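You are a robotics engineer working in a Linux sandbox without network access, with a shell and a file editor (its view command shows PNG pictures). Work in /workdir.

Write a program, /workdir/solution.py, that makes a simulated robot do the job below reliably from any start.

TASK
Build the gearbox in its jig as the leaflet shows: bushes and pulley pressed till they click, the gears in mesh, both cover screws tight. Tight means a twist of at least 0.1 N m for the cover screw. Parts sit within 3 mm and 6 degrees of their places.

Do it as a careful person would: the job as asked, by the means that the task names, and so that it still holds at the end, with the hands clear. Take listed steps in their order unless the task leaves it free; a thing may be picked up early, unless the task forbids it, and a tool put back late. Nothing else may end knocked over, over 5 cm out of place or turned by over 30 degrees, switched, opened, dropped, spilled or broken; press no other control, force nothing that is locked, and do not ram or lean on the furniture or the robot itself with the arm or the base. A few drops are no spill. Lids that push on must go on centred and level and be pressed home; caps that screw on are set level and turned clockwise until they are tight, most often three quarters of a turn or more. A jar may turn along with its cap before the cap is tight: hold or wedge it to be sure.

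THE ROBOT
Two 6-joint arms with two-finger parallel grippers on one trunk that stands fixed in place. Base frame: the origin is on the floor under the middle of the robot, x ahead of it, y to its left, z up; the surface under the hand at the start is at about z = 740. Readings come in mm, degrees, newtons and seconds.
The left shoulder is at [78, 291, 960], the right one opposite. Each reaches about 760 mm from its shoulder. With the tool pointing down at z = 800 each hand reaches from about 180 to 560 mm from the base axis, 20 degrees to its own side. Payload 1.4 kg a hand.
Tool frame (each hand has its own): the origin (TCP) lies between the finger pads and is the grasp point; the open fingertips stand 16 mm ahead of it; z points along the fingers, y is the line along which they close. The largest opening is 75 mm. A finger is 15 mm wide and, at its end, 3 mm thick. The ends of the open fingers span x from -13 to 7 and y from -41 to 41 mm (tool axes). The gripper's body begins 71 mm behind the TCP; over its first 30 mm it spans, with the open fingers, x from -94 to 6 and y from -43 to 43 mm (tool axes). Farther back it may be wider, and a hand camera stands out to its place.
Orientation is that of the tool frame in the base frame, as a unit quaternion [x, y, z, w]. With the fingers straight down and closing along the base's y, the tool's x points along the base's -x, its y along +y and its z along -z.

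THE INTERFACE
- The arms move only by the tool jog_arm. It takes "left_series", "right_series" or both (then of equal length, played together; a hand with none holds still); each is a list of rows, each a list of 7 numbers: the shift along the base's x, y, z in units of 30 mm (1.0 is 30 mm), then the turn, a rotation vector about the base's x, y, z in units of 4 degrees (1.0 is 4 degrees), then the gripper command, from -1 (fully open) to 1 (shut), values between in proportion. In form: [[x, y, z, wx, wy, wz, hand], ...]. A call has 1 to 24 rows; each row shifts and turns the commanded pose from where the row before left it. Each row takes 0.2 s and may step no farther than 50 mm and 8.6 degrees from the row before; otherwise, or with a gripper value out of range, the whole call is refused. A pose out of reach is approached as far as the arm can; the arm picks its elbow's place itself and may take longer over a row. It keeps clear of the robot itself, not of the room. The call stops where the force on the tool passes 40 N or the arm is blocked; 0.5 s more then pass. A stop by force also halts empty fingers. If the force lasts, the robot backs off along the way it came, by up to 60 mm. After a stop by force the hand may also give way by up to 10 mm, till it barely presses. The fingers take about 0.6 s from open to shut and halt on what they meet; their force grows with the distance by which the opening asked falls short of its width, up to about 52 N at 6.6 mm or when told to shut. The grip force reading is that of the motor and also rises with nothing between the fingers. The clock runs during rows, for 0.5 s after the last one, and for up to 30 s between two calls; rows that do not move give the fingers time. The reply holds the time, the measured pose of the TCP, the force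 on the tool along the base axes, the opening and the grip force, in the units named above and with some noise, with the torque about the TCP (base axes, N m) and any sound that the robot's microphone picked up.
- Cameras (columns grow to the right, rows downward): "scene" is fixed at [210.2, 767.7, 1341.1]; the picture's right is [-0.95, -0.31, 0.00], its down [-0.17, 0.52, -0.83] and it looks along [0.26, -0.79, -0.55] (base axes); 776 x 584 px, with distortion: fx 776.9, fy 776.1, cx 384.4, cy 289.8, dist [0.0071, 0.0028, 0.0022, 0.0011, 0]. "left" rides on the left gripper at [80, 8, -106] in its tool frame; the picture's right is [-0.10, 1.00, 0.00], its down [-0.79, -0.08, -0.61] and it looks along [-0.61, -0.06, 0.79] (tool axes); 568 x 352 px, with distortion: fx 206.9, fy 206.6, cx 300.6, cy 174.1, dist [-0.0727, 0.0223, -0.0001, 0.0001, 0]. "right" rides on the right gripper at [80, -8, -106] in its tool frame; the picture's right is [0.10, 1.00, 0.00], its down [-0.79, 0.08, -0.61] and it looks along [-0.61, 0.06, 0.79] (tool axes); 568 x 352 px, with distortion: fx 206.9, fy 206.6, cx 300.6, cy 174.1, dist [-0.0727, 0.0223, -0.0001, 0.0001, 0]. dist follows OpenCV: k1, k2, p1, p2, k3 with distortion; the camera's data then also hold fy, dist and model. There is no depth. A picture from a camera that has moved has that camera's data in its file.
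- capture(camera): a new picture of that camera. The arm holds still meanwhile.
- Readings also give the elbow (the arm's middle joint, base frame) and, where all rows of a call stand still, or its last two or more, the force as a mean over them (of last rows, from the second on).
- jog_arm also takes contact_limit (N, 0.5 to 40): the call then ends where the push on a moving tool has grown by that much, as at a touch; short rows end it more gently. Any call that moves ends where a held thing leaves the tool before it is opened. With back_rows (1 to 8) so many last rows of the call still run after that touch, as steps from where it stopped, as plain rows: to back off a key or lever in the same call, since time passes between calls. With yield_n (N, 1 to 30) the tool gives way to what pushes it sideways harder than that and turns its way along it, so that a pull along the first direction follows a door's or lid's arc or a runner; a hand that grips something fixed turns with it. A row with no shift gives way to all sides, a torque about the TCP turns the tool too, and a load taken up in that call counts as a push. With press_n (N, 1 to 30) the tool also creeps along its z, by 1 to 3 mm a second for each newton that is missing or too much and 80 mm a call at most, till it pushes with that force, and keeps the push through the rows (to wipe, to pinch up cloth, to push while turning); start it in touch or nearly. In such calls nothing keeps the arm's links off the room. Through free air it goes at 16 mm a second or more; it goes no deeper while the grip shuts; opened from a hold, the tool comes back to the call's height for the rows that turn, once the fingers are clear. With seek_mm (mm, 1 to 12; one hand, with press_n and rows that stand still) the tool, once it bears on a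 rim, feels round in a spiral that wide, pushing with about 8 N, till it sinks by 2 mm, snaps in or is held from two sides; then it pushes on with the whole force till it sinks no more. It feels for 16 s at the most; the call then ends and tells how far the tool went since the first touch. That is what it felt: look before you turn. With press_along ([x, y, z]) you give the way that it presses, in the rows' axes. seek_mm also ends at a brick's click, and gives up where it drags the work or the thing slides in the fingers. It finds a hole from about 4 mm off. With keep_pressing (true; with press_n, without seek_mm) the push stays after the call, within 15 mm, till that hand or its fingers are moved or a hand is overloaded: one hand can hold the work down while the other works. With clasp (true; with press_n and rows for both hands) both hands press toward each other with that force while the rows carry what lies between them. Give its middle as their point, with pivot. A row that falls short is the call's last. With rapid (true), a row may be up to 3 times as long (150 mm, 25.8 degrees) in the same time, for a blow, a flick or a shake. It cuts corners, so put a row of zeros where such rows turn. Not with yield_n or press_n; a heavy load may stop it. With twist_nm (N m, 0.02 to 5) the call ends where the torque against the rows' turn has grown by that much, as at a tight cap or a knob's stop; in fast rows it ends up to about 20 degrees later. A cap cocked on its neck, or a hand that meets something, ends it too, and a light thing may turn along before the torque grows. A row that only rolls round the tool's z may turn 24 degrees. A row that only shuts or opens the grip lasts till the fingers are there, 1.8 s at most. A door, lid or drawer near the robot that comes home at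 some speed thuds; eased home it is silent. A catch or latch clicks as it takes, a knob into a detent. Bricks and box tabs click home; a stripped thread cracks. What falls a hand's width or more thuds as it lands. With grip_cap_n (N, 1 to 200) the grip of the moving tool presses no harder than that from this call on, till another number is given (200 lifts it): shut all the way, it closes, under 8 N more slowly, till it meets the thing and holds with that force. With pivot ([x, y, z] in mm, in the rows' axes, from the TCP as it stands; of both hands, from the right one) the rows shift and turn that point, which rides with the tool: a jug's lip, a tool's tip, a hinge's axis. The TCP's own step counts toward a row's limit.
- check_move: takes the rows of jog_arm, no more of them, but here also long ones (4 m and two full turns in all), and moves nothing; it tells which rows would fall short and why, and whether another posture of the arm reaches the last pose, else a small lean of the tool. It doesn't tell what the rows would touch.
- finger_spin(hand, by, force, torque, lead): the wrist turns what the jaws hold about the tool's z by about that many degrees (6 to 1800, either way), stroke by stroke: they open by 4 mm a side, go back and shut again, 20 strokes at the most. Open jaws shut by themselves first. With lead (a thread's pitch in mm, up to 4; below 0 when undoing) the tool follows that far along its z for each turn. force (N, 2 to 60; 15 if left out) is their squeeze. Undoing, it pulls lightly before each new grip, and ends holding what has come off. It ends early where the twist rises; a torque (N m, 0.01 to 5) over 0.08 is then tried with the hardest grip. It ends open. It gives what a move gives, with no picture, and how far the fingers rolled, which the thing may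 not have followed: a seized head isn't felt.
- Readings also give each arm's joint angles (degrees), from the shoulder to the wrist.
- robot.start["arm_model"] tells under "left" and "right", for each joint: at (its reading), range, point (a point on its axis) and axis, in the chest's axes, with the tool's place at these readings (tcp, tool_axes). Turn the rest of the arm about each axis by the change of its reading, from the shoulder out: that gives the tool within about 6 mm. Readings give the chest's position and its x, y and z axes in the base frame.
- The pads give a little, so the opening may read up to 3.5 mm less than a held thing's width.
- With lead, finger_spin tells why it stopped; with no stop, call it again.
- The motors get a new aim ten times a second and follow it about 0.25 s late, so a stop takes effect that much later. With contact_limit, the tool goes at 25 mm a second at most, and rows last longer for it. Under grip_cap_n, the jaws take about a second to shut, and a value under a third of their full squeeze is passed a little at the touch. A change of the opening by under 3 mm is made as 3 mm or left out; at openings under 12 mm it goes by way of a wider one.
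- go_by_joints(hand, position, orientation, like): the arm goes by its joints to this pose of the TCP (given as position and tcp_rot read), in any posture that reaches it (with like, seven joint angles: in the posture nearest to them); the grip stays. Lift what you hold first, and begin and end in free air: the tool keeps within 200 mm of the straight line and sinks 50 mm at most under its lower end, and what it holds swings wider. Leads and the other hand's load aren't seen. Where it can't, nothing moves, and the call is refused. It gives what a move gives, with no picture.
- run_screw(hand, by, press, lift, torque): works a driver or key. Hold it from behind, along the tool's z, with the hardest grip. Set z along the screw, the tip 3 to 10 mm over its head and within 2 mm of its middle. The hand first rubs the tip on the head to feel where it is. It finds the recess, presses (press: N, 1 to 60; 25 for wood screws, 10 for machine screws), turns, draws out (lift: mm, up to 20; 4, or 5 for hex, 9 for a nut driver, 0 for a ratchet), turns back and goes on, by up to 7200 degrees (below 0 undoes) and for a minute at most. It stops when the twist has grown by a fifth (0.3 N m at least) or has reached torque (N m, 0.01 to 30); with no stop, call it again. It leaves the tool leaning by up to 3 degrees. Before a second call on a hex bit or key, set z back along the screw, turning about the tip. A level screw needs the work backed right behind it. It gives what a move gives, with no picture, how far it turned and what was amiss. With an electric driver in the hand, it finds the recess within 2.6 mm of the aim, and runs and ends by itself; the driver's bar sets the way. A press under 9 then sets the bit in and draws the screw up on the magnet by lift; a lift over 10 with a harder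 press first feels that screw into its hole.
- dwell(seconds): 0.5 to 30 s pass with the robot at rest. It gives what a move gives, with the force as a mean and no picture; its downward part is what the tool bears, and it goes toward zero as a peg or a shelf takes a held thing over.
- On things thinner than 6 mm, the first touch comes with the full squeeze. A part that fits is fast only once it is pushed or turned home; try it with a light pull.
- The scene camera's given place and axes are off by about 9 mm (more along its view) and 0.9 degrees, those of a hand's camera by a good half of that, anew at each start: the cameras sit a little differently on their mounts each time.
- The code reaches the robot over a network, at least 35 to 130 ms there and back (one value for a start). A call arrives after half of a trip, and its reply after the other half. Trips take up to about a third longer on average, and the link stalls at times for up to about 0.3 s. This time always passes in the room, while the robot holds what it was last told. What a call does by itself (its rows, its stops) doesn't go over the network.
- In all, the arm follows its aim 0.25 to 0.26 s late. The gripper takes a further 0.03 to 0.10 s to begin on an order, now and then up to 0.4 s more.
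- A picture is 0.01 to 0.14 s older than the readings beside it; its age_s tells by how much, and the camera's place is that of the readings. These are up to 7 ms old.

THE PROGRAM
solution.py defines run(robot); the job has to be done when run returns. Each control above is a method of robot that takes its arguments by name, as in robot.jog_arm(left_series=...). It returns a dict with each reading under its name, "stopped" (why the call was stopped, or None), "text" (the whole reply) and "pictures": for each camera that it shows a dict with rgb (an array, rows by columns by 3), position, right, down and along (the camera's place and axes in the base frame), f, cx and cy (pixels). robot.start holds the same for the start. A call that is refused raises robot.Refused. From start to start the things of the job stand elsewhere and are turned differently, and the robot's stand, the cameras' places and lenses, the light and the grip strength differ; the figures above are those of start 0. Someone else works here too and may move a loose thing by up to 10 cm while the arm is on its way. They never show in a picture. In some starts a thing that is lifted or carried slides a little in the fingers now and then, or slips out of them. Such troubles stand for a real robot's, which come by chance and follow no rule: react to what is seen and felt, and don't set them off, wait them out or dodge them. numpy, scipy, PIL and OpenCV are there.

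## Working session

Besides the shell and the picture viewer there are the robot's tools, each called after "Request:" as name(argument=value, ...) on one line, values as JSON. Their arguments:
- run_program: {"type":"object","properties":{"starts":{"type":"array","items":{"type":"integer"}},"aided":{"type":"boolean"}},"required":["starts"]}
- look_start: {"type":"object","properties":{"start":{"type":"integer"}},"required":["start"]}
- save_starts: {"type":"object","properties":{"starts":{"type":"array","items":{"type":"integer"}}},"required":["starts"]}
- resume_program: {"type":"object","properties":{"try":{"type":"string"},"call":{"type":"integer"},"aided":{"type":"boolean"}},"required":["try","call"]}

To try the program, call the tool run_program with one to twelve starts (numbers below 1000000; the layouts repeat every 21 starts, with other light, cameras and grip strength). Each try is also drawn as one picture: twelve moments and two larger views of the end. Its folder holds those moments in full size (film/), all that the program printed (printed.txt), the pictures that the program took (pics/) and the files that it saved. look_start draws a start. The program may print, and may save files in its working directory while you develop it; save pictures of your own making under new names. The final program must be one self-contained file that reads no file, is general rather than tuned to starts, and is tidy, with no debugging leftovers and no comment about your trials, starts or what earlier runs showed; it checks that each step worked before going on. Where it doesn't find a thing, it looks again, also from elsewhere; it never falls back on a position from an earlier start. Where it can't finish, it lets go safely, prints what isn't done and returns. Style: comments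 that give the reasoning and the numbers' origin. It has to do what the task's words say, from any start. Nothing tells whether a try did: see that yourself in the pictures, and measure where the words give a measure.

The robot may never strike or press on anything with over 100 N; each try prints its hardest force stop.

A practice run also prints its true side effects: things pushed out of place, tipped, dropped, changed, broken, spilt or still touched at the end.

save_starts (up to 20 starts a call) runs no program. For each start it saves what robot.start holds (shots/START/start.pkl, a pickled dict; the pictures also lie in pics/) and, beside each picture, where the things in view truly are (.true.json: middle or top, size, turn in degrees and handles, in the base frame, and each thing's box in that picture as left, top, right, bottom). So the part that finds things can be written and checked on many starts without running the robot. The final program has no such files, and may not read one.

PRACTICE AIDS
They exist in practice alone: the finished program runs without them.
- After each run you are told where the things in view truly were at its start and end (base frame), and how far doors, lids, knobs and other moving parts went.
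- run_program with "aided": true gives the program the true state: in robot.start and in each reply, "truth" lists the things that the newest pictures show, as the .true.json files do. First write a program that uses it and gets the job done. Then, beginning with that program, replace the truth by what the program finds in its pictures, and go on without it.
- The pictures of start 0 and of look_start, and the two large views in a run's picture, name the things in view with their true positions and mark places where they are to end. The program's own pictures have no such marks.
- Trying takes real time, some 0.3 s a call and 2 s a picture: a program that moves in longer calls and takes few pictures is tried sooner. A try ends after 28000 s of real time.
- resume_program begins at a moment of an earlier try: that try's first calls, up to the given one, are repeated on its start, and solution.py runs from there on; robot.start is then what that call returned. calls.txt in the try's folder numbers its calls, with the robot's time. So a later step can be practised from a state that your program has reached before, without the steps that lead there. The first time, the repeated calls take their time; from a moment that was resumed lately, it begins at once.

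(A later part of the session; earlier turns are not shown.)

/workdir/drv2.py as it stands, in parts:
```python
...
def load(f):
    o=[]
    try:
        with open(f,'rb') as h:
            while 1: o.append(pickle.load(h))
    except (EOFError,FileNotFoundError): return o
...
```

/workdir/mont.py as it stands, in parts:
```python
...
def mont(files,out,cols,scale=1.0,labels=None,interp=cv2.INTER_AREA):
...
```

```bash
cd /workdir; cat src/k_hands.py
```

```text
from j_plan import *
# ---------------------------------------------------------------- taking, holding and putting down

# Where to try a part that misses its hole, in mm outward along the camera's view and across it. The chamfers
# catch it from a millimetre off. The camera judges distance worst, and a part that bears down slides outward.
SEARCH = np.array([(-0.4, 0), (-1.6, 0), (0.8, 0), (-2.8, 0), (-0.6, 1.2), (-0.6, -1.2), (2.1, 0), (-4, 0), (-2.2, 1.2),
                   (-2.2, -1.2), (1, 1.3), (1, -1.3), (3.5, 0), (-5.3, 0), (-0.6, 2.4), (-0.6, -2.4)])


class Hands(Survey):
    """Takes parts and brings them to where they are wanted."""

    def locate(self, part, view, known, doubt=0.0):
        """Refine where a part lies, from a new view; with a `doubt` in mm, search that far first. A view at
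        a flat angle says little about the distance, which then stays near that of the pose `known`."""
        sighting, before = [(view, self.scene(view))], part.T
        if len(Edges(view, [part], sighting[0][1], 1.5)) < 0.35 * len(Edges(view, [part], [self.fixtures["bench"], part], 1.5)):
            self.tell("hidden", part.name)
            return
        share, seen = self.fit_outline(part, sighting, doubt, known, 0.5 if view.matched else 0.9), part.T
        self.tell("locate", part.name, round(share, 2), step_between(before, part.T), view.matched)
        if part.name == "screw" and doubt and lean(seen) > 45:
            # From afar its head is easily taken for its tip.
            part.T = lying(*apply(seen, (0, 0, 33.3))[:2], heading(seen[:, 2]) + 180)
            if self.fit_outline(part, sighting, doubt) > max(share + 0.05, MATCH):
                raise Failed("the screw lies the other way round")
        # A bright screw on a light bench shows less of its outline than the other parts.
        there = share > MATCH - 0.1 * (part.name == "screw")
        part.T = seen if there else before
        if not there:
            raise Lost(part, "is no longer where it was")

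    def take(self, part, stop):
        arm = stop.arm
        self.make_room(arm)
        part.T = stop.part_T
        target = lambda height=0.0: shifted(part.T @ stop.grip.approach, height * UP)
        # The camera looks 34 degrees flatter than the fingers point: under 20 degrees, a look from above comes first.
        sight = unit(stop.T[:3, :3] @ ((0, 0, 12) - arm.calibration.mount[:3, 3]))
        if part.name not in RACK and (stop.hidden or sight[2] > -0.33):
            view = self.peer(part.centre, 150, 70, arm=arm)
            if view:
                self.locate(part, view, part.T, 6)
        known = part.T
        self.travel(arm, target(stop.rise), stop.opening)
        for height in (7, 0):
            view = self.look(arm)
            if part.name not in RACK:
                self.locate(part, view, known, 6 if height else 0)
            arm.line(target(height), 40 if height else 12, learn=0.5)
        arm.settle(target(), 1.2, 0.8)
        # A nearly stretched arm sticks and overshoots.
        arm.settle(target(), 2.5, 2, 5)
        self.tell("at grasp", step_between(arm.T, target()))
        if norm(arm.at - target()[:3, 3]) > 4:
            raise Failed(f"the hand does not get to the {part.name}")
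        arm.jog([], 0, rest=7)
        self.tell("opening", arm.opening, stop.grip.width)
        if not -3.5 < arm.opening - stop.grip.width < 1.5:
            raise Lost(part, "is not between the fingers")
        nominal = inverse(stop.grip.T)
        stood = target() @ nominal
        arm.held, arm.held_at = part, nominal
        self.look(arm)
        # The pads centre the part and square it to them; in their plane it stays as it stood.
        arm.carry(part, nudged(nominal, step_between(nominal, inverse(arm.T) @ stood) * [1, 0, 1, 0, 1, 0]))
        arm.line(shifted(arm.T, stop.rise * UP), 30, learn=0.5)
        self.check_hold(arm)

    def check_hold(self, arm):
        """See how the held part sits in the fingers; it may have slid down between the pads."""
        part, arm.held_at = arm.held, arm.taken_at
        if arm.opening < 2.5:
            raise arm.loss()
        view = self.look(arm)
        sighting = [(view, self.scene(view))]
        if part.name in RACK:
            # A shaft that slides along itself changes its outline only at the ends.
            ends = [level_edges_match(part, *sighting[0], arm.T @ arm.taken_at, -slide) for slide in range(-1, 15)]
            if max(ends) > max(0.5, max(ends[:3]) + 0.2):
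                self.tell("SLID", np.argmax(ends) - 1, max(ends), max(ends[:3]))
                arm.has_slid(np.argmax(ends) - 1)
            arm.place(arm.T)
        fit = lambda: fit_thing(part, sighting, spread_of(arm.T, (0.6, 0.3, 0.6), (0.3, 0.7, 0.3), part.at - apply(arm.T, (0, 0, 10))))
        share = fit()
        arm.held_at = inverse(arm.T) @ part.T
        self.tell("in hand", part.name, round(share, 2), step_between(arm.taken_at, arm.held_at), arm.opening, self.truth(part))
        if share < 0.5:
            part.T = arm.T @ arm.taken_at
            seek_thing(part, sighting, np.outer(np.arange(0, 9, 0.6), -UP), range(-16, 17, 2), arm.T[:3, 1])
            other = fit()
            self.tell("slid?", round(other, 2), step_between(arm.taken_at, inverse(arm.T) @ part.T))
            if other > max(0.6, share + 0.25):
                arm.carry(part, inverse(arm.T) @ part.T)
        arm.place(arm.T)

    def hold_over(self, place):
        self.travel(place.arm, shifted(place.part_T @ inverse(place.arm.held_at), place.rise * UP))
        self.check_hold(place.arm)

    def carry(self, part, pick, place):
        """Take a part at one stop and hold it above the other."""
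        self.tell("=====", part.name, self.describe(pick), "->", self.describe(place))
        part.attempts.append((pick.arm, pick.T))
        self.take(part, pick)
        self.hold_over(place)

    def hover(self, arm, goal, height, within=0.5):
        """Hold the part `height` above the pose `goal`, by sight."""
        self.lower(arm, goal, height, 30, learn=0.5)
        self.check_hold(arm)
        arm.settle(shifted(goal @ inverse(arm.held_at), height * UP), within)
        self.tell("hover", step_between(arm.held.T, shifted(goal, height * UP)))

    def lower(self, arm, goal, height, speed=12, **options):
        """Send the held part straight to `height` above `goal`; gives the height that it got to."""
        arm.line(shifted(goal @ inverse(arm.held_at), height * UP), speed, **options)
        return arm.held.at[2] - goal[2, 3]

    def thread(self, arm, goal, mouth, force, tries=None):
        """Start the held part into its hole, or onto its shaft, which it meets `mouth` mm above `goal`.

        The arm is too soft to slide a part about, so it sets it down, bears on it to let the chamfers
        guide it, and lifts it to try again a little aside. Gives the goal as it was found."""
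        across = unit(arm.T[:3, 1] * (1, 1, 0))
        outward = np.cross(across, UP)
        outward *= np.sign(outward @ (arm.at - BASES[arm.side]))
        for number, aside in enumerate(SEARCH[:tries] @ [outward, across]):
            aim = shifted(goal, aside)
            if number % 4 == 0:
                self.hover(arm, aim, mouth + 3)
            else:
                self.lower(arm, aim, mouth + 3, learn=0.2)
                arm.settle(shifted(aim @ inverse(arm.held_at), (mouth + 2.5) * UP), 0.6, 1.2, 2)
            height = self.lower(arm, aim, mouth - 4.5, 10)
            self.tell("try", number, aside[:2], arm.held.at - goal[:3, 3])
            if height > mouth + 4.5:
                # It meets the rim that early only if it has slid down between the pads.
                self.tell("SLID by touch", height - mouth)
                arm.has_slid(height - mouth)
                height = mouth
            for _ in range(2):
                if height > mouth - 3.2:
                    arm.push(force / 2, arm.held_at[:3, 3], 2)
                    height = arm.held.at[2] - goal[2, 3]
                    self.tell("  pushed", arm.held.at - goal[:3, 3], arm.force)
            if height < mouth - 3.2:
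                return shifted(goal, (arm.held.at - goal[:3, 3]) * [0.5, 0.5, 0])
            self.lower(arm, aim, mouth + 3, 20)
        raise Failed(f"the {arm.held.name} would not go in")

    def let_go(self, arm, at, rise):
        """Open a little, leaving the part at the pose `at`, and go straight up."""
        arm.held.T = at
        arm.carry(None)
        arm.jog([], arm.opening + 8, rest=5)
        arm.line(shifted(arm.T, rise * UP), 30, learn=0.3)

    def set_down(self, place):
        """Leave the held part on the bench, or a shaft in the rack."""
        arm, part = place.arm, place.arm.held
        if part.name in RACK:
            self.thread(arm, place.part_T, RACK[part.name][1], 4)
        else:
            self.hover(arm, place.part_T, 4, 1.0)
        self.lower(arm, place.part_T, -1.5)
        self.let_go(arm, place.part_T, place.rise)

    def put_aside(self, arm):
        """Free a hand of the part that it holds."""
        part, grip = arm.held, Grip(inverse(arm.held_at), arm.opening, 0)
        planner, part.lift = Planner(self, part), Part(part.name, part.T).lift
        for rest in [pose(self.jig + RACK[part.name][0])] if part.name in RACK else planner.rests():
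            place = cheapest(planner.stops(arm, grip, rest, part.lift))
            if place and place.room > 5:
                self.tell("===== aside", part.name, self.describe(place))
                self.hold_over(place)
                return self.set_down(place)
        raise Failed(f"there is no place to put the {part.name} down")

    def free_hands(self):
        """After a mishap: put down what is held, and let go of anything that was being grasped."""
        for arm in self.arms.values():
            if arm.held:
                self.put_aside(arm)
            elif arm.grip == 1 and arm.opening > 2:
                arm.set_opening(arm.opening + 8)
            if arm.at[2] < TABLE + 130:
                self.look(arm)
                self.back_out(arm)

    def rake(self, part):
        """Drag a part that no hand can take into the open, with the driver's tip in its bore, and put the driver back."""
        driver = next((other for other in self.parts if other.name == "driver"), None)
        if not driver or part.name in RACK or part.name == "screw":
            raise Failed(f"no hand can take the {part.name}")
        pick, place, drag = Planner(self, part).raking(driver, part.at)
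        arm = pick.arm
        self.tell("===== rake", part.name, drag)
        self.carry(driver, pick, place)
        self.locate(part, self.look(arm), part.T, 6)
        hook = pose(part.at, place.part_T[:3, :3])
        self.hover(arm, hook, part.high[2] + 4, 1.0)
        # The tip slides on the bench: from any higher it would topple a bush.
        height = self.lower(arm, hook, -2)
        self.lower(arm, shifted(hook, drag), min(height, 3) - 2, 15)
        self.tell("hooked", height, arm.held.at - hook[:3, 3] - drag)
        part.T = shifted(part.T, drag)
        self.lower(arm, arm.held.T, place.rise, 25)
        self.put_aside(arm)
        driver.attempts.clear()

    def bring(self, part, goal, rise):
        """Carry a part to `rise` mm above `goal`, by way of a rest if need be. Gives the stop there."""
        for _ in range(4):
            pick, place, final = Planner(self, part).first_leg(goal, rise)
            if not pick:
                self.rake(part)
                continue
            self.carry(part, pick, place)
            if final:
                return place
            self.set_down(place)
            part.attempts.pop()
        raise Failed(f"the {part.name} gets no nearer to its place")

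    def press_home(self, arm, part, opening):
        """Press on a part's top with the fingertips till the snap is heard. The kit's push fits take up to 25 N
        and begin to hold a millimetre above their seats."""
        R = arm.T[:3, :3]
        corner = min(((4, 0, 13), (-3.8, 0, 13)), key=lambda corner: R[2] @ corner)
        on_top = pose(part.at + (part.high[2] + 1 + 3) * UP - R @ corner, R)
        for forces in ((24, 32), (30, 36), (36, 36)):
            arm.line(shifted(on_top, 7 * UP), 30, learn=0.3)
            if "snap" in arm.heard:
                break
            arm.set_opening(opening)
            self.look(arm)
            arm.settle(shifted(on_top, 4 * UP), 0.8, 1.5)
            arm.line(shifted(on_top, -3 * UP), 12)
            self.tell("on top", step_between(on_top, arm.T), arm.force)
            for force in forces:
                if "snap" not in arm.heard and norm((arm.at - on_top[:3, 3])[:2]) < 4.5:
                    arm.push(force, corner, 5, and_back=True)
                    self.tell("press", force, step_between(on_top, arm.T), arm.force, arm.heard)
        arm.line(shifted(on_top, 14 * UP), 30, learn=0.3)
        if "snap" not in arm.heard:
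            raise Failed(f"the {part.name} did not click")

    def find_again(self):
        """Look for the parts that are not where they were: near there first, then over the whole bench."""
        near = np.r_[self.missing[0].at[:2], TABLE]
        self.keep_off = [Thing("part", [box((-130, 130), (-130, 130), (0, 27), UNKNOWN)], pose(near))]
        views = [view for view in (self.peer(near, 240, 70), self.peer(near, 200, 50)) if view]
        # On its way a part may have pushed others aside.
        for other in [other for other in self.parts if other.at[2] < TABLE + 3 and norm(other.at - near) < 200]:
            seen, before = [(view, self.things + view.hands) for view in views], other.T
            gone = sum(len(Edges(view, [other], scene, 1.5)) for view, scene in seen) > 40 and self.fit_outline(other, seen, 4) < 0.3
            other.T = before
            if gone:
                self.tell("  neighbour gone", other.name, self.truth(other))
                self.parts.remove(other)
                self.missing.append(other)
        known, (low, high) = len(self.parts), self.jig[:2] + OUR_SIDE
        try:
            wanted = self.find_in(views, [part.name for part in self.missing], np.maximum(near[:2] - 160, low), np.minimum(near[:2] + 160, high))
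            if wanted:
                self.find_parts(wanted)
        finally:
            for part in self.parts[known:]:
                old = next(other for other in self.missing if other.name == part.name)
                self.missing.remove(old)
                # A grasp that has failed will fail again if the part has not moved.
                part.attempts = old.attempts if norm(part.centre - old.centre) < 15 else []
                self.tell("found again", part.name, near, self.truth(part))
        self.keep_off = []

    def find_in_rack(self, part):
        """A shaft, or the driver, that slips from the fingers as it is drawn out falls back into its hole."""
        home = pose(self.jig + RACK[part.name][0])
        for aside in (0, 50, -50):
            part.T = home
            view = self.peer(part.centre, 170, 30, heading(home[:3, 3]) + aside)
            if view and fit_thing(part, [(view, self.scene(view))], spread_of(shift=(0.7, 0.7, 1), turns=(1, 1, 0))) > MATCH:
                part.T = home
                return True
        return False

    def persist(self, work, *arguments):
        """Do some work, and try it again after putting right what went wrong."""
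        trouble = None
        for _ in range(7):
            try:
                if trouble:
                    self.free_hands()
                if isinstance(trouble, Lost) and not (trouble.part.name in RACK and self.find_in_rack(trouble.part)):
                    self.parts.remove(trouble.part)
                    self.missing.append(trouble.part)
                if self.missing:
                    self.find_again()
                return work(*arguments)
            except Failed as failure:
                trouble = failure
                self.tell("LOST" if isinstance(trouble, Lost) else "FAILED", trouble)
        raise trouble
```

```bash
cd /workdir; cat src/l_job.py
```

```text
from k_hands import *
# ---------------------------------------------------------------- the job

class Step:
    """One part of the leaflet: its place (y from the jig's middle, foot above the bench) and how far above that it
    first meets its hole or shaft. A gear meets the teeth of its mate `mesh` mm above its place. Where the fingers
    can't follow a part right down, it is let go `drop` mm above its place."""

    def __init__(self, name, y, foot, mouth, mesh=0, teeth=0, drop=0):
        self.name, self.y, self.foot, self.mouth, self.mesh, self.teeth, self.drop = name, y, foot, mouth, mesh, teeth, drop
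        self.rise = max(20, mouth - drop + (16 if name in RACK else 8))
        self.pressed = name in ("bush", "pulley")

    def goal(self, jig, height=0.0):
        return upright(*(jig + (0, self.y, self.foot + height)), 90)


# The leaflet's order, with the kit's measures.
LEAFLET = [Step("case", 0, 10, 7), Step("bush", 31.5, 12, 6), Step("bush", 0, 12, 6), Step("bush", -31.5, 12, 6),
           Step("stepped shaft", 31.5, 12, 14), Step("short shaft", 0, 12, 14), Step("black shaft", -31.5, 12, 14),
           Step("cream gear", 0, 26, 32), Step("pinion", 31.5, 26, 46, mesh=8, teeth=12), Step("spacer", -31.5, 26, 52, drop=8),
           Step("blue gear", -31.5, 35, 43, mesh=17, teeth=30), Step("cover", 0, 36, 23),
           Step("screw", 65, 29, 30, drop=17), Step("screw", -65, 29, 30, drop=17), Step("pulley", 31.5, 60, 12)]
COVER_TOP = TABLE + 59
THREAD = 6.2            # mm that a screw's head stands proud before it is turned; the pitch is 1 mm
# N m to feel for in one stroke after another. The task asks for 0.1; a weak grip may slip before the first of these.
TWISTS = np.repeat((0.21, 0.18, 0.15, 0.135, 0.12), 3)


class Job(Hands):
    """Builds the gearbox."""

    def __init__(self, robot):
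        super().__init__(robot)
        self.built = {}                     # the part that each finished step has put in

    def loose(self, name):
        return [part for part in self.parts if part.name == name and part not in self.built.values()]

    def fetch_early(self, step):
        """Bring forward the parts for a step that the growing gearbox would make hard to take."""
        earlier = LEAFLET[:LEAFLET.index(step)]
        then = [thing for thing in self.things if thing.name not in {other.name for other in earlier} - {step.name}]
        then += [Part(other.name, other.goal(self.jig)) for other in earlier]
        for part in self.loose(step.name):
            later, failed, part.attempts = Planner(self, part, then), part.attempts, []
            cost_now, cost_later = Planner(self, part).cost_to_take(), later.cost_to_take()
            part.attempts = failed
            if cost_later == np.inf or cost_later > cost_now + 1.5:
                if cost_now == np.inf:
                    self.rake(part)
                pick, place = Planner(self, part).to_rest(step.goal(self.jig, step.drop), step.rise, later=later)
                self.tell("early", part.name, part.at, pick is not None)
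                if pick:
                    self.carry(part, pick, place)
                    self.set_down(place)
                    part.attempts.clear()

    def mesh(self, arm, goal, step):
        """Lower a gear between the teeth of its mate, turning it where tooth meets tooth. Bearing on the mate
        may drag that along, so every other turn is made lifted. Gives the goal turned to suit."""
        self.lower(arm, goal, step.mesh + 2, 25)
        for number in range(14):
            # Steps of 0.38 of a tooth never come back to the same place.
            aim = goal @ upright(0, 0, 0, wrap(0.38 * number, 1) * 360 / step.teeth)
            if arm.calibration.joints_for(aim @ inverse(arm.held_at))[1] < 0.5:
                continue
            if number % 2 == 0 < number:
                self.lower(arm, arm.held.T, 3)
                self.lower(arm, aim, step.mesh + 2)
            height = self.lower(arm, aim, step.mesh - 6)
            self.tell("mesh", number, round(height, 1), arm.force)
            if height < step.mesh - 3:
                return aim
        raise Failed(f"the {step.name} would not mesh")

    def slide_home(self, step, place):
        """Take the held part from above its place down to where it is let go."""
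        arm = place.arm
        # A screw may have swivelled about its head, which its own hand's camera can't see: it is soon taken afresh.
        force, tries = (1.2, 5 if len(arm.held.attempts) < 2 else None) if step.name == "screw" else (4, None)
        goal = self.thread(arm, place.part_T, step.mouth - step.drop, force, tries)
        if step.teeth:
            goal = self.mesh(arm, goal, step)
        if step.drop or step.pressed:
            height = self.lower(arm, goal, 0, 20)
            self.tell("down", round(height, 1), arm.force)
            # A bush runs in freely to a millimetre above its seat. Much higher, it stands on the hole's chamfer.
            if step.name == "bush" and height > 3:
                self.lower(arm, self.thread(arm, goal, step.mouth, force), 0, 20)
            return
        # A close fit binds now and then; a small twist frees it.
        for twist, depth in ((0, 3), (1, 3), (-1, 3), (2, 5), (-2, 5), (0, 7)):
            height = self.lower(arm, goal @ upright(0, 0, 0, twist), -depth, 12 if twist else 20)
            self.tell("down", twist, round(height, 1), arm.force)
            if height < 2:
                return
        # A shaft can't fall out of its bush, and may be home after all if it has slid in the fingers.
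        if step.name not in RACK:
            raise Failed(f"the {step.name} sticks {height:.0f} mm above its place")

    def measure(self, part, view, expected):
        """How much of a part's outline a view shows near the pose `expected`, and how much higher it stands."""
        part.T = expected
        share = fit_thing(part, [(view, self.scene(view))], spread_of(shift=(0.4, 0.4, 3), turns=(1, 1, 0.3), lever=part.at - part.centre))
        self.tell("measure", part.name, round(share, 2), step_between(expected, part.T), self.truth(part))
        height, part.T = part.at[2] - expected[2, 3], expected
        return share, height

    def confirm(self, arm, part, expected, highest):
        """See that a part sits at the pose `expected`, if need be from elsewhere too. It may have stuck up to `highest` mm above."""
        stuck, outward = (MATCH + 0.1, None), heading(expected[:3, 3] - BASES[arm.side])
        for aside in (None, 0, 50, -50):
            view = self.look(arm) if aside is None else self.peer(apply(expected, part.middle), 130, 45, outward + aside)
            if view:
                share, height = self.measure(part, view, expected)
                if share > MATCH and abs(height) < 2:
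                    return
                for higher in np.arange(3, highest, 3) if aside is not None else ():
                    share, height = self.measure(part, view, shifted(expected, higher * UP))
                    stuck = max(stuck, (share, higher + height), key=lambda pair: pair[0])
        part.T = shifted(expected, (stuck[1] or 0) * UP)
        if stuck[1] is None:
            raise Lost(part, "is not in its place")
        raise Failed(f"the {part.name} stands {stuck[1]:.0f} mm too high")

    def insert(self, step):
        """Put a part for this step in its place and see that it is there. Gives the part."""
        part = min(self.loose(step.name), key=lambda part: norm(part.at - step.goal(self.jig)[:3, 3]) + 150 * len(part.attempts))
        place = self.bring(part, step.goal(self.jig, step.drop), step.rise)
        arm, part.lift = place.arm, step.rise + step.drop
        seat = shifted(place.part_T, (THREAD * (step.name == "screw") - step.drop) * UP)
        arm.heard.clear()
        try:
            self.slide_home(step, place)
        except Lost:
            # Lost right over its place, it may well have fallen into it.
            arm.line(shifted(place.T, place.rise * UP), 30, learn=0.3)
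            self.confirm(arm, part, seat, step.mouth)
        except Failed:
            self.lower(arm, place.part_T, place.rise, 20)
            raise
        else:
            self.let_go(arm, seat, 12 if step.pressed else place.rise)
            if not step.pressed:
                self.confirm(arm, part, seat, step.mouth)
        if step.pressed:
            # The pulley is pressed to both sides of its shaft.
            self.press_home(arm, part, 0 if step.name == "bush" else 12)
        return part

    def reach_for(self, screw, wide):
        """Bring the best hand over a screw's head. Gives its arm, a function for the tool's poses with the fingertips at
        some height over the cover, and the yaws of a stroke.

        No hand can stand upright over the jig, as the driver and the wrist's own roll would need, so the leaning hand
        swings about the screw. `wide` strokes need more lean; with less, more of the pads meets the flat head."""
        head, best = np.r_[screw.at[:2], COVER_TOP], (np.inf,)
        for arm, pitch in itertools.product(self.arms.values(), range(10, 56, 5)):
            yaws = heading(head - BASES[arm.side]) + np.arange(90, -91, -7.5 if wide else -5)
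            poses, space = np.array([tool_over(head + 3 * UP, yaw, pitch) for yaw in yaws]), Space(arm, 18, self.obstacles(screw))
            costs = [cost if cost < np.inf and space.room(T) > 2 else np.inf for cost, T in zip(strain(arm, poses, 20), poses)]
            for first, count in itertools.product(range(len(yaws)), range(5, 24, 2) if wide else [8]):
                if first + count <= len(yaws):
                    cost = max(costs[first:first + count]) + 48 / (count - 1) + ((pitch - (25 if wide else 5)) / 15) ** 2
                    best = min(best, (cost, arm, pitch, yaws[first:first + count]), key=lambda plan: plan[0])
        if best[0] == np.inf:
            raise Failed("no hand can turn the screw")
        _, arm, pitch, yaws = best
        self.tell("strokes", best[0], arm.side, pitch, yaws[[0, -1]])
        at = lambda height, yaw: tool_over(head + height * UP, yaw, pitch)
        self.make_room(arm)
        self.travel(arm, at(20, yaws[0]), 18)
        return arm, at, yaws

    def stroke(self, arm, poses, bearing, twist, slack=1.6):
        """Take a screw's head at the first of the tool's poses, or up to `slack` mm higher, the fingertips `bearing` on the
        cover with some force. Turn it through the other poses, or till the `twist` is reached, which the robot
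        reckons about the axis of the first row. Gives the turns made and how the stroke ended."""
        arm.settle(shifted(poses[0], 2 * UP), 1, 1.5, 3)
        arm.line(poses[0], 8)
        if bearing:
            arm.push(bearing, rows=2)
        miss, start, end = step_between(poses[0], arm.T), arm.T, "missed"
        if norm(miss[:2]) < 2.6 and miss[2] < slack:
            arm.jog([], 0, rest=4)
            if 8.4 < arm.opening < 11:
                reply = arm.follow([arm.calibration.joints_for(T)[0] for T in poses[1:]], bearing=bearing, twist_nm=float(twist))
                end = "slipped off" if arm.opening < 8.2 else "twist" if "torque" in (reply["stopped"] or "") else "free"
        turns = -step_between(start, arm.T)[5] / 360
        self.tell("stroke", miss[:3], arm.opening, arm.droop, round(turns * 360), end, twist)
        self.tell("grip", arm.reply.get(arm.side + "_grasp_force"))
        arm.set_opening(18)
        gone = np.argmin([norm(step_between(arm.T, T)[3:]) for T in poses])
        back = [shifted(poses[gone], 3.5 * UP)] + [shifted(T, 3.5 * UP) for T in poses[gone:0:-1]] + [shifted(poses[0], 2 * UP)]
        arm.follow([arm.calibration.joints_for(T)[0] for T in back], learn=0.2)
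        return turns, end

    def run_down(self, screw, seat):
        """Turn a screw in wide strokes till its head meets the cover."""
        proud, halts = screw.at[2] - seat[2, 3], 0
        screw.T = seat
        arm, at, yaws = self.reach_for(screw, wide=True)
        end = None
        for number in range(int(12 * 360 / (yaws[0] - yaws[-1]))):
            if number % 3 == 0 or end != "free":
                share, higher = self.measure(screw, self.look(arm), shifted(seat, max(proud, 0) * UP))
                # The count of turns is finer than the picture, unless the screw has not followed.
                if share > MATCH and abs(higher) > 2:
                    proud = np.clip(max(proud, 0) + higher, 0, THREAD)
            # The pads reach down past the head, and press the screw into its thread at first.
            height = max(proud - 2.5, 0.3)
            poses = [at(height, yaws[0])] + [at(height - (1 if proud > 5 else 0.3), yaw) for yaw in yaws[1:]]
            turns, end = self.stroke(arm, poses, 1.5 * (proud < 2), 0.15, max(proud + 1 - height, 1.6))
            proud, halts = proud - turns, halts + (end in ("twist", "slipped off"))
            if proud < -2 or end in ("twist", "slipped off") and (proud < 1.2 or halts > 3):
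                return arm.line(at(20, yaws[0]), 30, learn=0.3)
        raise Failed("the screw does not run down")

    def tighten(self, screw, seat):
        """Turn a seated screw in short strokes till it has twice withstood clearly more twist than is asked for. The pads
        slip on the head at 0.15 to 0.6 N m, far short of stripping the thread, so a stroke that slips does no harm."""
        screw.T = seat
        arm, at, yaws = self.reach_for(screw, wide=False)
        ends = []
        for twist in TWISTS:
            self.measure(screw, self.look(arm), seat)
            ends.append(self.stroke(arm, [at(0.3, yaws[0])] + [at(0, yaw) for yaw in yaws[1:]], 3, twist)[1])
            if ends.count("twist") == 2:
                arm.line(at(12, yaws[0]), 30, learn=0.3)
                return self.confirm(arm, screw, seat, THREAD + 3)
        raise Failed("the screw does not get tight")

    def do(self, step):
        """One step of the leaflet. A screw that is in its hole already is only tightened."""
        started = [part for part in self.loose(step.name) if step.name == "screw" and lean(part.T) < 45
                   and norm(part.at - step.goal(self.jig)[:3, 3]) < THREAD + 2]
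        part = started[0] if started else self.insert(step)
        if step.name == "screw":
            self.run_down(part, step.goal(self.jig))
            self.tighten(part, step.goal(self.jig))
        if step.name == "case":
            self.landmarks.append(part)
        self.built[step] = part

    def leave(self):
        """Put down whatever is held and take the hands away."""
        for arm in self.arms.values():
            try:
                self.free_hands()
                self.park(arm)
            except Failed as trouble:
                print(f"While clearing away: {trouble}.")
                if arm.held:
                    arm.line(shifted(arm.T, (TABLE - arm.held.at[2]) * UP), 20, contact_limit=6)
                    self.let_go(arm, arm.held.T, 40)

    def build(self):
        try:
            self.survey()
            self.tell("found", *(f"\n  {part.name} {self.truth(part)}" for part in self.parts))
            for step in LEAFLET:
                if step.name not in RACK:
                    self.persist(self.fetch_early, step)
            for step in LEAFLET:
                self.persist(self.do, step)
            print("The gearbox is built.")
        except (Failed, self.robot.Refused) as trouble:
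            print(f"Gave up: {trouble}. Not done:", ", ".join(step.name for step in LEAFLET if step not in self.built))
        if self.fixtures:
            self.leave()


def run(robot):
    Job(robot).build()
```

```bash
cd /workdir; ls runs/036_start101 runs/036_start100; cat runs/036_start101/printed.txt; ls runs/036_start101/pics | grep png | tr '\n' ' '; echo; sed -n 165,260p runs/036_start101/calls.txt | cut -c1-200; cat mont.py crop.py
```

```text
runs/036_start100:
calls.txt
film
film.png
pics
printed.txt
solution.py

runs/036_start101:
calls.txt
film
film.png
pics
printed.txt
solution.py
Trying again: the bush did not click.
Trying again: the bush is no longer where it was.
Trying again: not to be found: bush.
Trying again: not to be found: bush.
Trying again: not to be found: bush.
Trying again: not to be found: bush.
Trying again: not to be found: bush.
Gave up: not to be found: bush. Not done: bush, stepped shaft, short shaft, black shaft, cream gear, pinion, spacer, blue gear, cover, screw, screw, pulley
000_left.png 000_right.png 000_scene.png 003_right.png 006_right.png 008_right.png 011_right.png 014_right.png 016_right.png 019_right.png 021_right.png 025_left.png 028_left.png 030_left.png 033_left.png 036_left.png 038_left.png 041_left.png 043_left.png 045_left.png 048_left.png 051_left.png 055_right.png 057_right.png 060_right.png 062_right.png 065_right.png 067_right.png 069_right.png 074_right.png 076_right.png 078_right.png 081_right.png 091_right.png 095_left.png 097_left.png 101_left.png 104_left.png 106_left.png 108_left.png 122_left.png 132_right.png 136_right.png 138_right.png 141_right.png 143_right.png 146_right.png 148_right.png 161_right.png 174_right.png 177_right.png 179_right.png 182_right.png 184_right.png 188_right.png 190_right.png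 203_right.png 213_right.png 224_right.png 232_right.png 234_right.png 235_right.png 239_right.png 242_right.png 245_left.png 247_left.png 249_left.png 251_left.png 255_right.png 257_right.png 259_right.png 261_right.png 265_left.png 267_left.png 269_left.png 271_left.png 274_right.png 276_right.png 279_right.png 281_right.png 284_left.png 286_left.png 288_left.png 290_left.png 294_right.png 296_right.png 298_right.png 300_right.png 303_left.png 306_left.png 308_left.png 310_left.png 313_right.png 315_right.png 317_right.png 320_right.png 321_right.png 323_right.png 325_right.png 328_left.png 330_left.png 332_left.png 334_left.png 338_right.png 340_right.png 342_right.png 344_right.png 347_left.png 349_left.png 351_left.png 353_left.png 357_right.png 359_right.png 361_right.png 363_right.png 366_left.png 368_left.png 370_left.png 373_left.png 376_right.png 378_right.png 380_right.png 382_right.png 385_left.png 387_left.png 390_left.png 392_left.png 395_right.png 397_right.png 399_right.png 401_right.png 402_right.png 404_right.png 406_right.png 410_left.png 412_left.png 414_left.png 416_left.png 419_right.png 421_right.png 423_right.png 425_right.png 428_left.png 431_left.png 433_left.png 435_left.png 438_right.png 440_right.png 442_right.png 444_right.png 447_left.png 450_left.png 452_left.png 454_left.png 457_right.png 459_right.png 461_right.png 463_right.png 466_left.png 468_left.png 471_left.png 473_left.png 476_right.png 478_right.png 480_right.png 482_right.png 483_right.png 485_right.png 487_right.png 490_left.png 492_left.png 495_left.png 497_left.png 500_right.png 502_right.png 504_right.png 506_right.png 509_left.png 511_left.png 513_left.png 515_left.png 519_right.png 521_right.png 523_right.png 525_right.png 528_left.png 530_left.png 532_left.png 534_left.png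 537_right.png 539_right.png 541_right.png 544_right.png 547_left.png 549_left.png 551_left.png 553_left.png 556_right.png 558_right.png 560_right.png 562_right.png 563_right.png 565_right.png 567_right.png 571_left.png 573_left.png 575_left.png 577_left.png 580_right.png 582_right.png 584_right.png 586_right.png 589_left.png 591_left.png 593_left.png 595_left.png 599_right.png 601_right.png 603_right.png 605_right.png 608_left.png 610_left.png 612_left.png 614_left.png 617_right.png 619_right.png 621_right.png 623_right.png 627_left.png 629_left.png 631_left.png 633_left.png 636_right.png 638_right.png 640_right.png 642_right.png 643_right.png 644_right.png 
165 277.8 s jog_arm
166 278.6 s jog_arm
167 280.0 s jog_arm
168 281.1 s jog_arm
169 282.7 s jog_arm
170 284.4 s jog_arm
171 286.0 s jog_arm
172 287.6 s jog_arm
173 288.9 s jog_arm
174 289.0 s capture
175 290.1 s jog_arm
176 290.8 s jog_arm
177 291.6 s jog_arm
178 292.4 s jog_arm
179 293.5 s jog_arm
180 296.3 s jog_arm
181 299.0 s jog_arm
182 300.8 s jog_arm
183 302.0 s jog_arm
184 302.0 s capture
185 303.3 s jog_arm
186 304.3 s jog_arm
187 305.1 s jog_arm
188 305.8 s jog_arm
189 307.0 s jog_arm
190 309.8 s jog_arm
191 312.5 s jog_arm
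192 314.3 s jog_arm
193 315.5 s jog_arm
194 315.5 s capture
195 316.4 s jog_arm
196 317.4 s jog_arm
197 318.7 s jog_arm
198 321.5 s jog_arm
199 324.2 s jog_arm
200 326.4 s jog_arm
201 326.5 s capture
202 330.0 s jog_arm
203 330.0 s capture
204 330.3 s capture
205 332.0 s jog_arm
206 333.6 s jog_arm
207 336.9 s jog_arm
208 337.0 s capture
209 339.0 s jog_arm
210 339.0 s capture
211 343.2 s jog_arm
212 347.1 s jog_arm
213 347.2 s capture
214 349.6 s jog_arm
215 349.6 s capture
216 352.2 s jog_arm
217 352.2 s capture
218 354.7 s jog_arm
219 354.8 s capture
220 359.1 s jog_arm
221 362.2 s jog_arm
222 362.2 s capture
223 364.2 s jog_arm
224 364.3 s capture
225 367.3 s jog_arm
226 367.4 s capture
227 370.1 s jog_arm
228 370.1 s capture
229 374.2 s jog_arm
230 378.5 s jog_arm
231 378.6 s capture
232 380.9 s jog_arm
233 381.0 s capture
234 383.7 s jog_arm
235 383.8 s capture
236 386.5 s jog_arm
237 386.6 s capture
238 390.7 s jog_arm
239 394.2 s jog_arm
240 394.2 s capture
241 397.4 s jog_arm
242 397.4 s capture
243 400.0 s jog_arm
244 400.1 s capture
245 402.9 s jog_arm
246 403.0 s capture
247 408.5 s jog_arm
248 412.8 s jog_arm
249 412.9 s capture
250 415.2 s jog_arm
251 415.2 s capture
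252 418.0 s jog_arm
253 418.0 s capture
254 420.2 s jog_arm
255 420.2 s capture
256 424.8 s jog_arm
257 428.1 s jog_arm
258 428.1 s capture
259 430.7 s jog_arm
260 430.7 s capture
import cv2,sys,numpy as np
def mont(files,out,cols,scale=1.0,labels=None,interp=cv2.INTER_AREA):
    ims=[cv2.imread(f) if isinstance(f,str) else f for f in files]
    ims=[cv2.resize(i,None,fx=scale,fy=scale,interpolation=interp) for i in ims]
    h=max(i.shape[0] for i in ims);w=max(i.shape[1] for i in ims)
    rows=(len(ims)+cols-1)//cols
    M=np.zeros((rows*h,cols*w,3),np.uint8)
    for k,i in enumerate(ims):
        r,c=divmod(k,cols);M[r*h:r*h+i.shape[0],c*w:c*w+i.shape[1]]=i
        if labels: cv2.putText(M,str(labels[k]),(c*w+5,r*h+18),cv2.FONT_HERSHEY_SIMPLEX,0.55,(0,255,255),2)
    cv2.imwrite(out,M)
import cv2,sys,numpy as np
from mont import mont
def crop(f,cx,cy,w,h,s):
    im=cv2.imread(f) if isinstance(f,str) else f
    M=np.float32([[s,0,-(cx-w/2)*s],[0,s,-(cy-h/2)*s]])
    return cv2.warpAffine(im,M,(int(w*s),int(h*s)),flags=cv2.INTER_CUBIC)
```

```bash
cd /workdir; cat src/g_arm.py
```

```text
from b_kin import *
from f_world import *
# ---------------------------------------------------------------- the arms

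def weight_torque(points, axes, weights):
    """Torque in N m on each joint from weights, each given as (joints that carry it, where, kg)."""
    torque = np.zeros(6)
    for carried_by, at, mass in weights:
        arm = at - points[:carried_by]
        torque[:carried_by] += 9.81e-3 * mass * (arm[:, 0] * axes[:carried_by, 1] - arm[:, 1] * axes[:carried_by, 0])
    return torque


class Calibration:
    """What lies between one arm's readings and its true pose, learnt from its camera's pictures.

    The rows are: joint offsets, sag per N m of weight, play in the gears, a nudge of the arm's base
    and a nudge of the camera on its mount. Sag, play and the base's tilt are what this make of arm
    measures on average; the spreads are how much one arm differs from the next. All is measured
    from the jig, so the base's nudge also takes up the error of the jig's first sighting."""

    USUAL = np.array([[0, 0.6, 0, 0, 0, 0], [0, 0.04, 0.04, 0.4, 0.85, 0], [0.11, 0.02, 0, 0, 0.06, 0.02],
                      [0, 0, 0, 0, -1.05, 0], [0, 0, 0, 0, 0, 0]])
    SPREAD = np.array([[0.8, 0.8, 0.9, 3, 2.2, 2.8], [1e-3, 0.02, 0.04, 0.1, 0.3, 1e-3], [0.03, 0.01, 0.02, 0.02, 0.03, 0.02],
                       [20, 18, 5, 0.3, 0.45, 0.5], [4, 4, 5.5, 0.45, 0.45, 0.45]])
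    # What stays unexplained from picture to picture, and between a finger's outline and its model.
    SCATTER = np.diag([0.45, 0.45, 0.3, 0.06, 0.06, 0.09]) ** 2
    FINGER_SCATTER = np.diag([0.3, 0.3, 0.3, 0.3, 0.3, 0.3]) ** 2

    def __init__(self, side):
        self.side, self.values = side, self.USUAL.copy()
        self.covariance = np.diag(self.SPREAD.ravel() ** 2)
        self.sightings, self.finger_sightings = [], []
        self.load = np.zeros(3), 0.0                # its middle in the tool frame, and its mass

    @property
    def base(self):
        return pose(BASES[self.side] + self.values[3, :3], turn(self.values[3, 3:])) @ pose(-BASES[self.side])

    @property
    def mount(self):
        return nudged(camera_mount(self.side), self.values[4])

    def bends(self, joints, play):
        """The three causes of a joint's error, each per unit of its value."""
        T, points, axes = forward(self.side, joints)
        # Rough masses of upper arm, forearm, wrist and gripper, and what the gripper carries.
        weights = [(2, (points[1] + points[2]) / 2, 1.5), (3, (points[2] + points[3]) / 2, 1.0),
                   (4, (points[3] + points[4]) / 2, 0.4), (6, apply(T, (-36, 0, -106)), 1.0),
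                   (6, apply(T, self.load[0]), self.load[1])]
        return np.array([np.ones(6), weight_torque(points, axes, weights), -play])

    def tool(self, joints, play):
        return self.base @ forward(self.side, joints + np.sum(self.values[:3] * self.bends(joints, play), 0))[0]

    def joints_for(self, T):
        """The joint readings at which the tool truly has the pose T, and their degrees to spare."""
        joints, spare = joints_for(self.side, inverse(self.base) @ T)
        joints = joints - np.sum(self.values[:3] * self.bends(joints, np.zeros(6)), 0)
        return joints, min(spare + 1.5, spare_at(joints))

    def camera(self, joints, play, bends=None):
        """The camera's true pose and its change with each of the thirty values."""
        bends = self.bends(joints, play) if bends is None else bends
        T, points, axes = forward(self.side, joints + np.sum(self.values[:3] * bends, 0))
        base = self.base
        T, points, axes = base @ T, apply(base, points), axes @ base[:3, :3].T
        camera = T @ self.mount
        by_joint = np.c_[np.radians(np.cross(axes, camera[:3, 3] - points)), axes].T
        by_base = np.eye(6)
        by_base[:3, 3:] = np.radians(np.cross(np.eye(3), camera[:3, 3] - points[0])).T
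        return camera, np.hstack([by_joint * b for b in bends] + [by_base, np.kron(np.eye(2), T[:3, :3])])

    def expect(self, joints, play):
        """Where the camera should be, with the covariance of that."""
        camera, slopes = self.camera(joints, play)
        return camera, slopes @ self.covariance @ slopes.T + self.SCATTER

    def saw_bench(self, joints, play, T, stiffness, pull):
        soften = np.linalg.inv(np.eye(6) + stiffness @ self.SCATTER)
        self.sightings.append((joints, self.bends(joints, play), T, soften @ stiffness, soften @ pull))
        # The first pictures are the most varied, the last ones are nearest to the work in hand.
        self.sightings = self.sightings[:24] + self.sightings[24:][-50:]
        self.solve()

    def saw_fingers(self, T, stiffness, pull):
        soften = np.linalg.inv(np.eye(6) + stiffness @ self.FINGER_SCATTER)
        self.finger_sightings.append((T, soften @ stiffness, soften @ pull))
        self.solve()

    def solve(self):
        for _ in range(3 if len(self.sightings) < 12 else 1):
            normal = np.diag(self.SPREAD.ravel() ** -2.0)
            wish = normal @ (self.USUAL - self.values).ravel()
            terms = [(*self.camera(joints, None, bends), *rest) for joints, bends, *rest in self.sightings]
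            terms += [(self.mount, np.eye(30)[24:], *seen) for seen in self.finger_sightings]
            for expected, slopes, T, stiffness, pull in terms:
                miss = step_between(expected, T)
                weight = 1.0 if len(self.sightings) < 8 else 1 / np.sqrt(1 + miss @ stiffness @ miss / 20)
                normal = normal + weight * slopes.T @ stiffness @ slopes
                wish = wish + weight * slopes.T @ (stiffness @ miss + pull)
            self.covariance = np.linalg.inv(normal)
            self.values = self.values + (self.covariance @ wish).reshape(5, 6)


class Arm:
    """One arm: its readings, its true pose, and moves given as true poses."""

    # Degrees by which friction holds each joint behind its command, measured in free air.
    DRAG = np.array([0.13, 0.4, 0.25, 0.3, 0.28, 0.22])
    # N m for each degree that a joint is held off its command, measured by pressing on the bench.
    STIFFNESS = np.radians([80.0, 80, 80, 10, 10, 10])

    def __init__(self, robot, side):
        self.robot, self.side = robot, side
        self.calibration = Calibration(side)
        self.joints, self.play, self.droop = None, np.zeros(6), np.zeros(6)
        self.held, self.held_at, self.taken_at = None, None, None
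        self.heard, self.adrift = [], False
        self.note(robot.start)
        self.command, self.grip = self.read.copy(), 1 - min(self.opening, 75) / 37.5

    def note(self, reply):
        self.reply = reply
        reading = lambda name: reply[f"{self.side}_{name}"]
        self.read = pose(reading("position"), Rotation.from_quat(reading("tcp_rot")).as_matrix())
        self.opening, self.force = reading("opening"), np.array(reply.get(f"{self.side}_mean force", reading("force")))
        self.torque = np.array(reading("ft_torque"))
        self.heard += [line[6:].strip() for line in reply.get("text", "").splitlines() if line.startswith("heard:")]
        joints = joints_for(self.side, self.read)[0]
        if self.joints is not None:
            self.play = np.clip(self.play + (joints - self.joints) / 0.15, -1, 1)
        self.joints = joints
        self.place(self.calibration.tool(self.joints, self.play))

    def carry(self, part, held_at=None):
        self.held, self.held_at, self.taken_at = part, held_at, held_at
        self.calibration.load = (apply(held_at, part.middle), MASSES.get(part.name, 0.0)) if part else (np.zeros(3), 0.0)

    def has_slid(self, down):
        self.carry(self.held, inverse(self.T) @ shifted(self.T @ self.held_at, -down * UP))
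        self.place(self.T)

    def loss(self):
        part = self.held
        self.carry(None)
        return Lost(part, "slipped out of the fingers")

    def place(self, T):
        self.T = T
        if self.held:
            self.held.T = self.T @ self.held_at

    @property
    def at(self):
        return self.T[:3, 3]

    def jog(self, commands, opening=None, rest=0, **options):
        """Send commanded poses, one row each unless it is too long. Gives the last reply."""
        if opening is not None:
            self.grip = 1 - np.clip(opening, 0, 75) / 37.5
        steps, last = [], self.command
        for T in commands:
            step = step_between(last, T)
            count = int(np.ceil(max(norm(step[:3]) / 45, norm(step[3:]) / 8, 1)))
            steps, last = steps + [step / count] * count, T
        steps += [np.zeros(6)] * rest
        for first in range(0, len(steps), 24):
            batch = steps[first:first + 24]
            rows = [[*map(float, step / [30, 30, 30, 4, 4, 4]), float(self.grip)] for step in batch]
            reply = self.robot.jog_arm(**{f"{self.side}_series": rows}, **options)
            self.note(reply)
            for step in batch:
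                self.command = nudged(self.command, step)
            if reply["stopped"] or "out of reach" in reply["text"]:
                self.command, self.adrift = self.read.copy(), True
                if self.held and "left the tool" in reply["text"]:
                    raise self.loss()
                break
        return reply

    def bias(self, joints):
        """How far the command has to lie from the joints for them to stay where they are."""
        T, points, axes = forward(self.side, joints)
        middle, mass = self.calibration.load
        return self.droop - weight_torque(points, axes, [(6, apply(T, middle), mass)]) / self.STIFFNESS

    def bend(self, joints, force, at=(0, 0, 12)):
        """How far the soft joints' command has to lie from them for the tool's point `at` to bear down with a force.
        A plain overshoot would push some 30 degrees aslant."""
        T, points, axes = forward(self.side, joints)
        return np.sum(np.cross(apply(T, at) - points, -force * UP) * axes, axis=1) / 1000 / self.STIFFNESS

    def follow(self, path, learn=0.0, bearing=0.0, **options):
        """Run along a row of joint angles, each command led by the joints' drag and droop. A tool that is
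        `bearing` down with some force keeps doing so.

        In free air, the share `learn` of the miss at the end is put down to droop. After a stop,
        though, the robot has changed its command, and the whole miss tells by how much."""
        commands, last = [], self.joints
        lead = joints_for(self.side, self.command)[0] - last - self.bias(last) - self.bend(last, bearing)
        for joints in path:
            lead = np.clip(lead + 2 * (joints - last), -self.DRAG, self.DRAG)
            commands.append(forward(self.side, joints + lead + self.bias(joints) + self.bend(joints, bearing))[0])
            last = joints
        reply = self.jog(commands, **options)
        if learn and not reply["stopped"]:
            if self.adrift or np.abs(last - self.joints).max() > 2.5:
                self.command, self.adrift = forward(self.side, self.joints + lead + self.bias(self.joints))[0], False
            else:
                # Droop stays within about a degree. What goes beyond is the robot's own count of the command, which drifts.
                wanted = self.droop + learn * (last - self.joints)
                self.droop = np.clip(wanted, -1.2, 1.2)
                if (wanted != self.droop).any():
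                    self.command = forward(self.side, joints_for(self.side, self.command)[0] - wanted + self.droop)[0]
        return reply

    def line(self, T, speed=60.0, **options):
        """Go straight to the true pose T at about `speed` mm a second, slower at both ends."""
        step = step_between(self.T, T)
        rows = max(norm(step[:3]), 3 * norm(step[3:]), 0.1) / (0.2 * speed)
        offset = self.joints - self.calibration.joints_for(self.T)[0]
        shares = eased(rows) if speed > 15 else np.linspace(0, 1, int(np.ceil(rows)) + 1)[1:]
        return self.follow([self.calibration.joints_for(nudged(self.T, step * share))[0] + offset * (1 - share)
                            for share in shares], **options)

    def settle(self, T, within=0.6, upward=1.0, tries=4):
        """Creep to T in free air till the miss is `within` mm sideways and `upward` mm in height."""
        for _ in range(tries):
            miss = step_between(self.T, T)
            if norm(miss[:2]) < within and abs(miss[2]) < upward and norm(miss[3:]) < 0.8:
                return
            self.line(T, 10 if norm(miss[:3]) < 6 else 40, learn=0.4)

    def push(self, force, at=(0, 0, 12), rows=3, and_back=False):
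        """Bear down with the tool's point `at` on what is under it."""
        start, bend = joints_for(self.side, self.command)[0], self.bend(self.joints, force, at)
        shares = np.linspace(0, 1, rows + 1)
        shares = np.r_[shares[1:], 1, shares[-2::-1] if and_back else []]
        return self.jog([forward(self.side, start + bend * share)[0] for share in shares])

    def set_opening(self, opening, **options):
        return self.jog([], opening, rest=3, **options)


def eased(rows):
    """Shares of a way that would take `rows` rows at full speed, starting and ending gently."""
    speeds = np.r_[0.4, 0.8, np.ones(max(0, int(np.ceil(rows - 2.4)))), 0.7, 0.35, 0.15]
    return np.cumsum(speeds) / speeds.sum()
```

```bash
cd /workdir; python3 - <<'E'
from mont import mont
import json
ids=[174,177,179,182,184,188,190,203,213,224,232,234]
fs=[f'runs/036_start101/pics/{i:03d}_right.png' for i in ids]
mont(fs,'v/a.png',3,1.0,ids)
print(json.load(open('runs/036_start101/pics/190_right.json')))
E
sed -n 100,175p runs/036_start101/calls.txt | awk '{printf "%s %s %s | ", $1,$2,$4}'
```

```text
{'position': [356.5, -125.4, 796.3], 'right': [-0.2455, 0.967, -0.0687], 'down': [0.1549, 0.109, 0.9819], 'along': [0.957, 0.2304, -0.1765], 'f': 206.9, 'cx': 300.6, 'cy': 174.1, 'fy': 206.6, 'dist': [-0.0727, 0.0223, -0.0001, 0.0001, 0], 'model': 'radial', 'age_s': 0.091}
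100 178.5 jog_arm | 101 178.6 capture | 102 179.7 jog_arm | 103 180.6 jog_arm | 104 182.0 jog_arm | 105 184.7 jog_arm | 106 186.3 jog_arm | 107 187.9 jog_arm | 108 194.9 jog_arm | 109 198.9 jog_arm | 110 198.9 capture | 111 201.2 jog_arm | 112 205.7 jog_arm | 113 205.8 capture | 114 207.5 jog_arm | 115 207.5 capture | 116 209.0 jog_arm | 117 211.2 jog_arm | 118 211.2 capture | 119 213.1 jog_arm | 120 213.2 capture | 121 217.2 jog_arm | 122 217.3 capture | 123 219.0 jog_arm | 124 219.0 capture | 125 220.4 jog_arm | 126 221.1 jog_arm | 127 221.9 jog_arm | 128 222.8 jog_arm | 129 224.4 jog_arm | 130 225.6 jog_arm | 131 227.1 jog_arm | 132 228.7 jog_arm | 133 230.3 jog_arm | 134 231.9 jog_arm | 135 233.3 jog_arm | 136 233.3 capture | 137 234.4 jog_arm | 138 235.4 jog_arm | 139 236.3 jog_arm | 140 237.3 jog_arm | 141 238.5 jog_arm | 142 241.2 jog_arm | 143 242.8 jog_arm | 144 244.3 jog_arm | 145 248.4 jog_arm | 146 254.2 jog_arm | 147 254.3 capture | 148 255.4 jog_arm | 149 257.1 jog_arm | 150 257.2 capture | 151 258.9 jog_arm | 152 258.9 capture | 153 260.2 jog_arm | 154 262.4 jog_arm | 155 262.4 capture | 156 264.3 jog_arm | 157 264.3 capture | 158 266.8 jog_arm | 159 271.7 jog_arm | 160 271.8 capture | 161 273.5 jog_arm | 162 273.6 capture | 163 276.1 jog_arm | 164 277.1 jog_arm | 165 277.8 jog_arm | 166 278.6 jog_arm | 167 280.0 jog_arm | 168 281.1 jog_arm | 169 282.7 jog_arm | 170 284.4 jog_arm | 171 286.0 jog_arm | 172 287.6 jog_arm | 173 288.9 jog_arm | 174 289.0 capture | 175 290.1 jog_arm | 
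```

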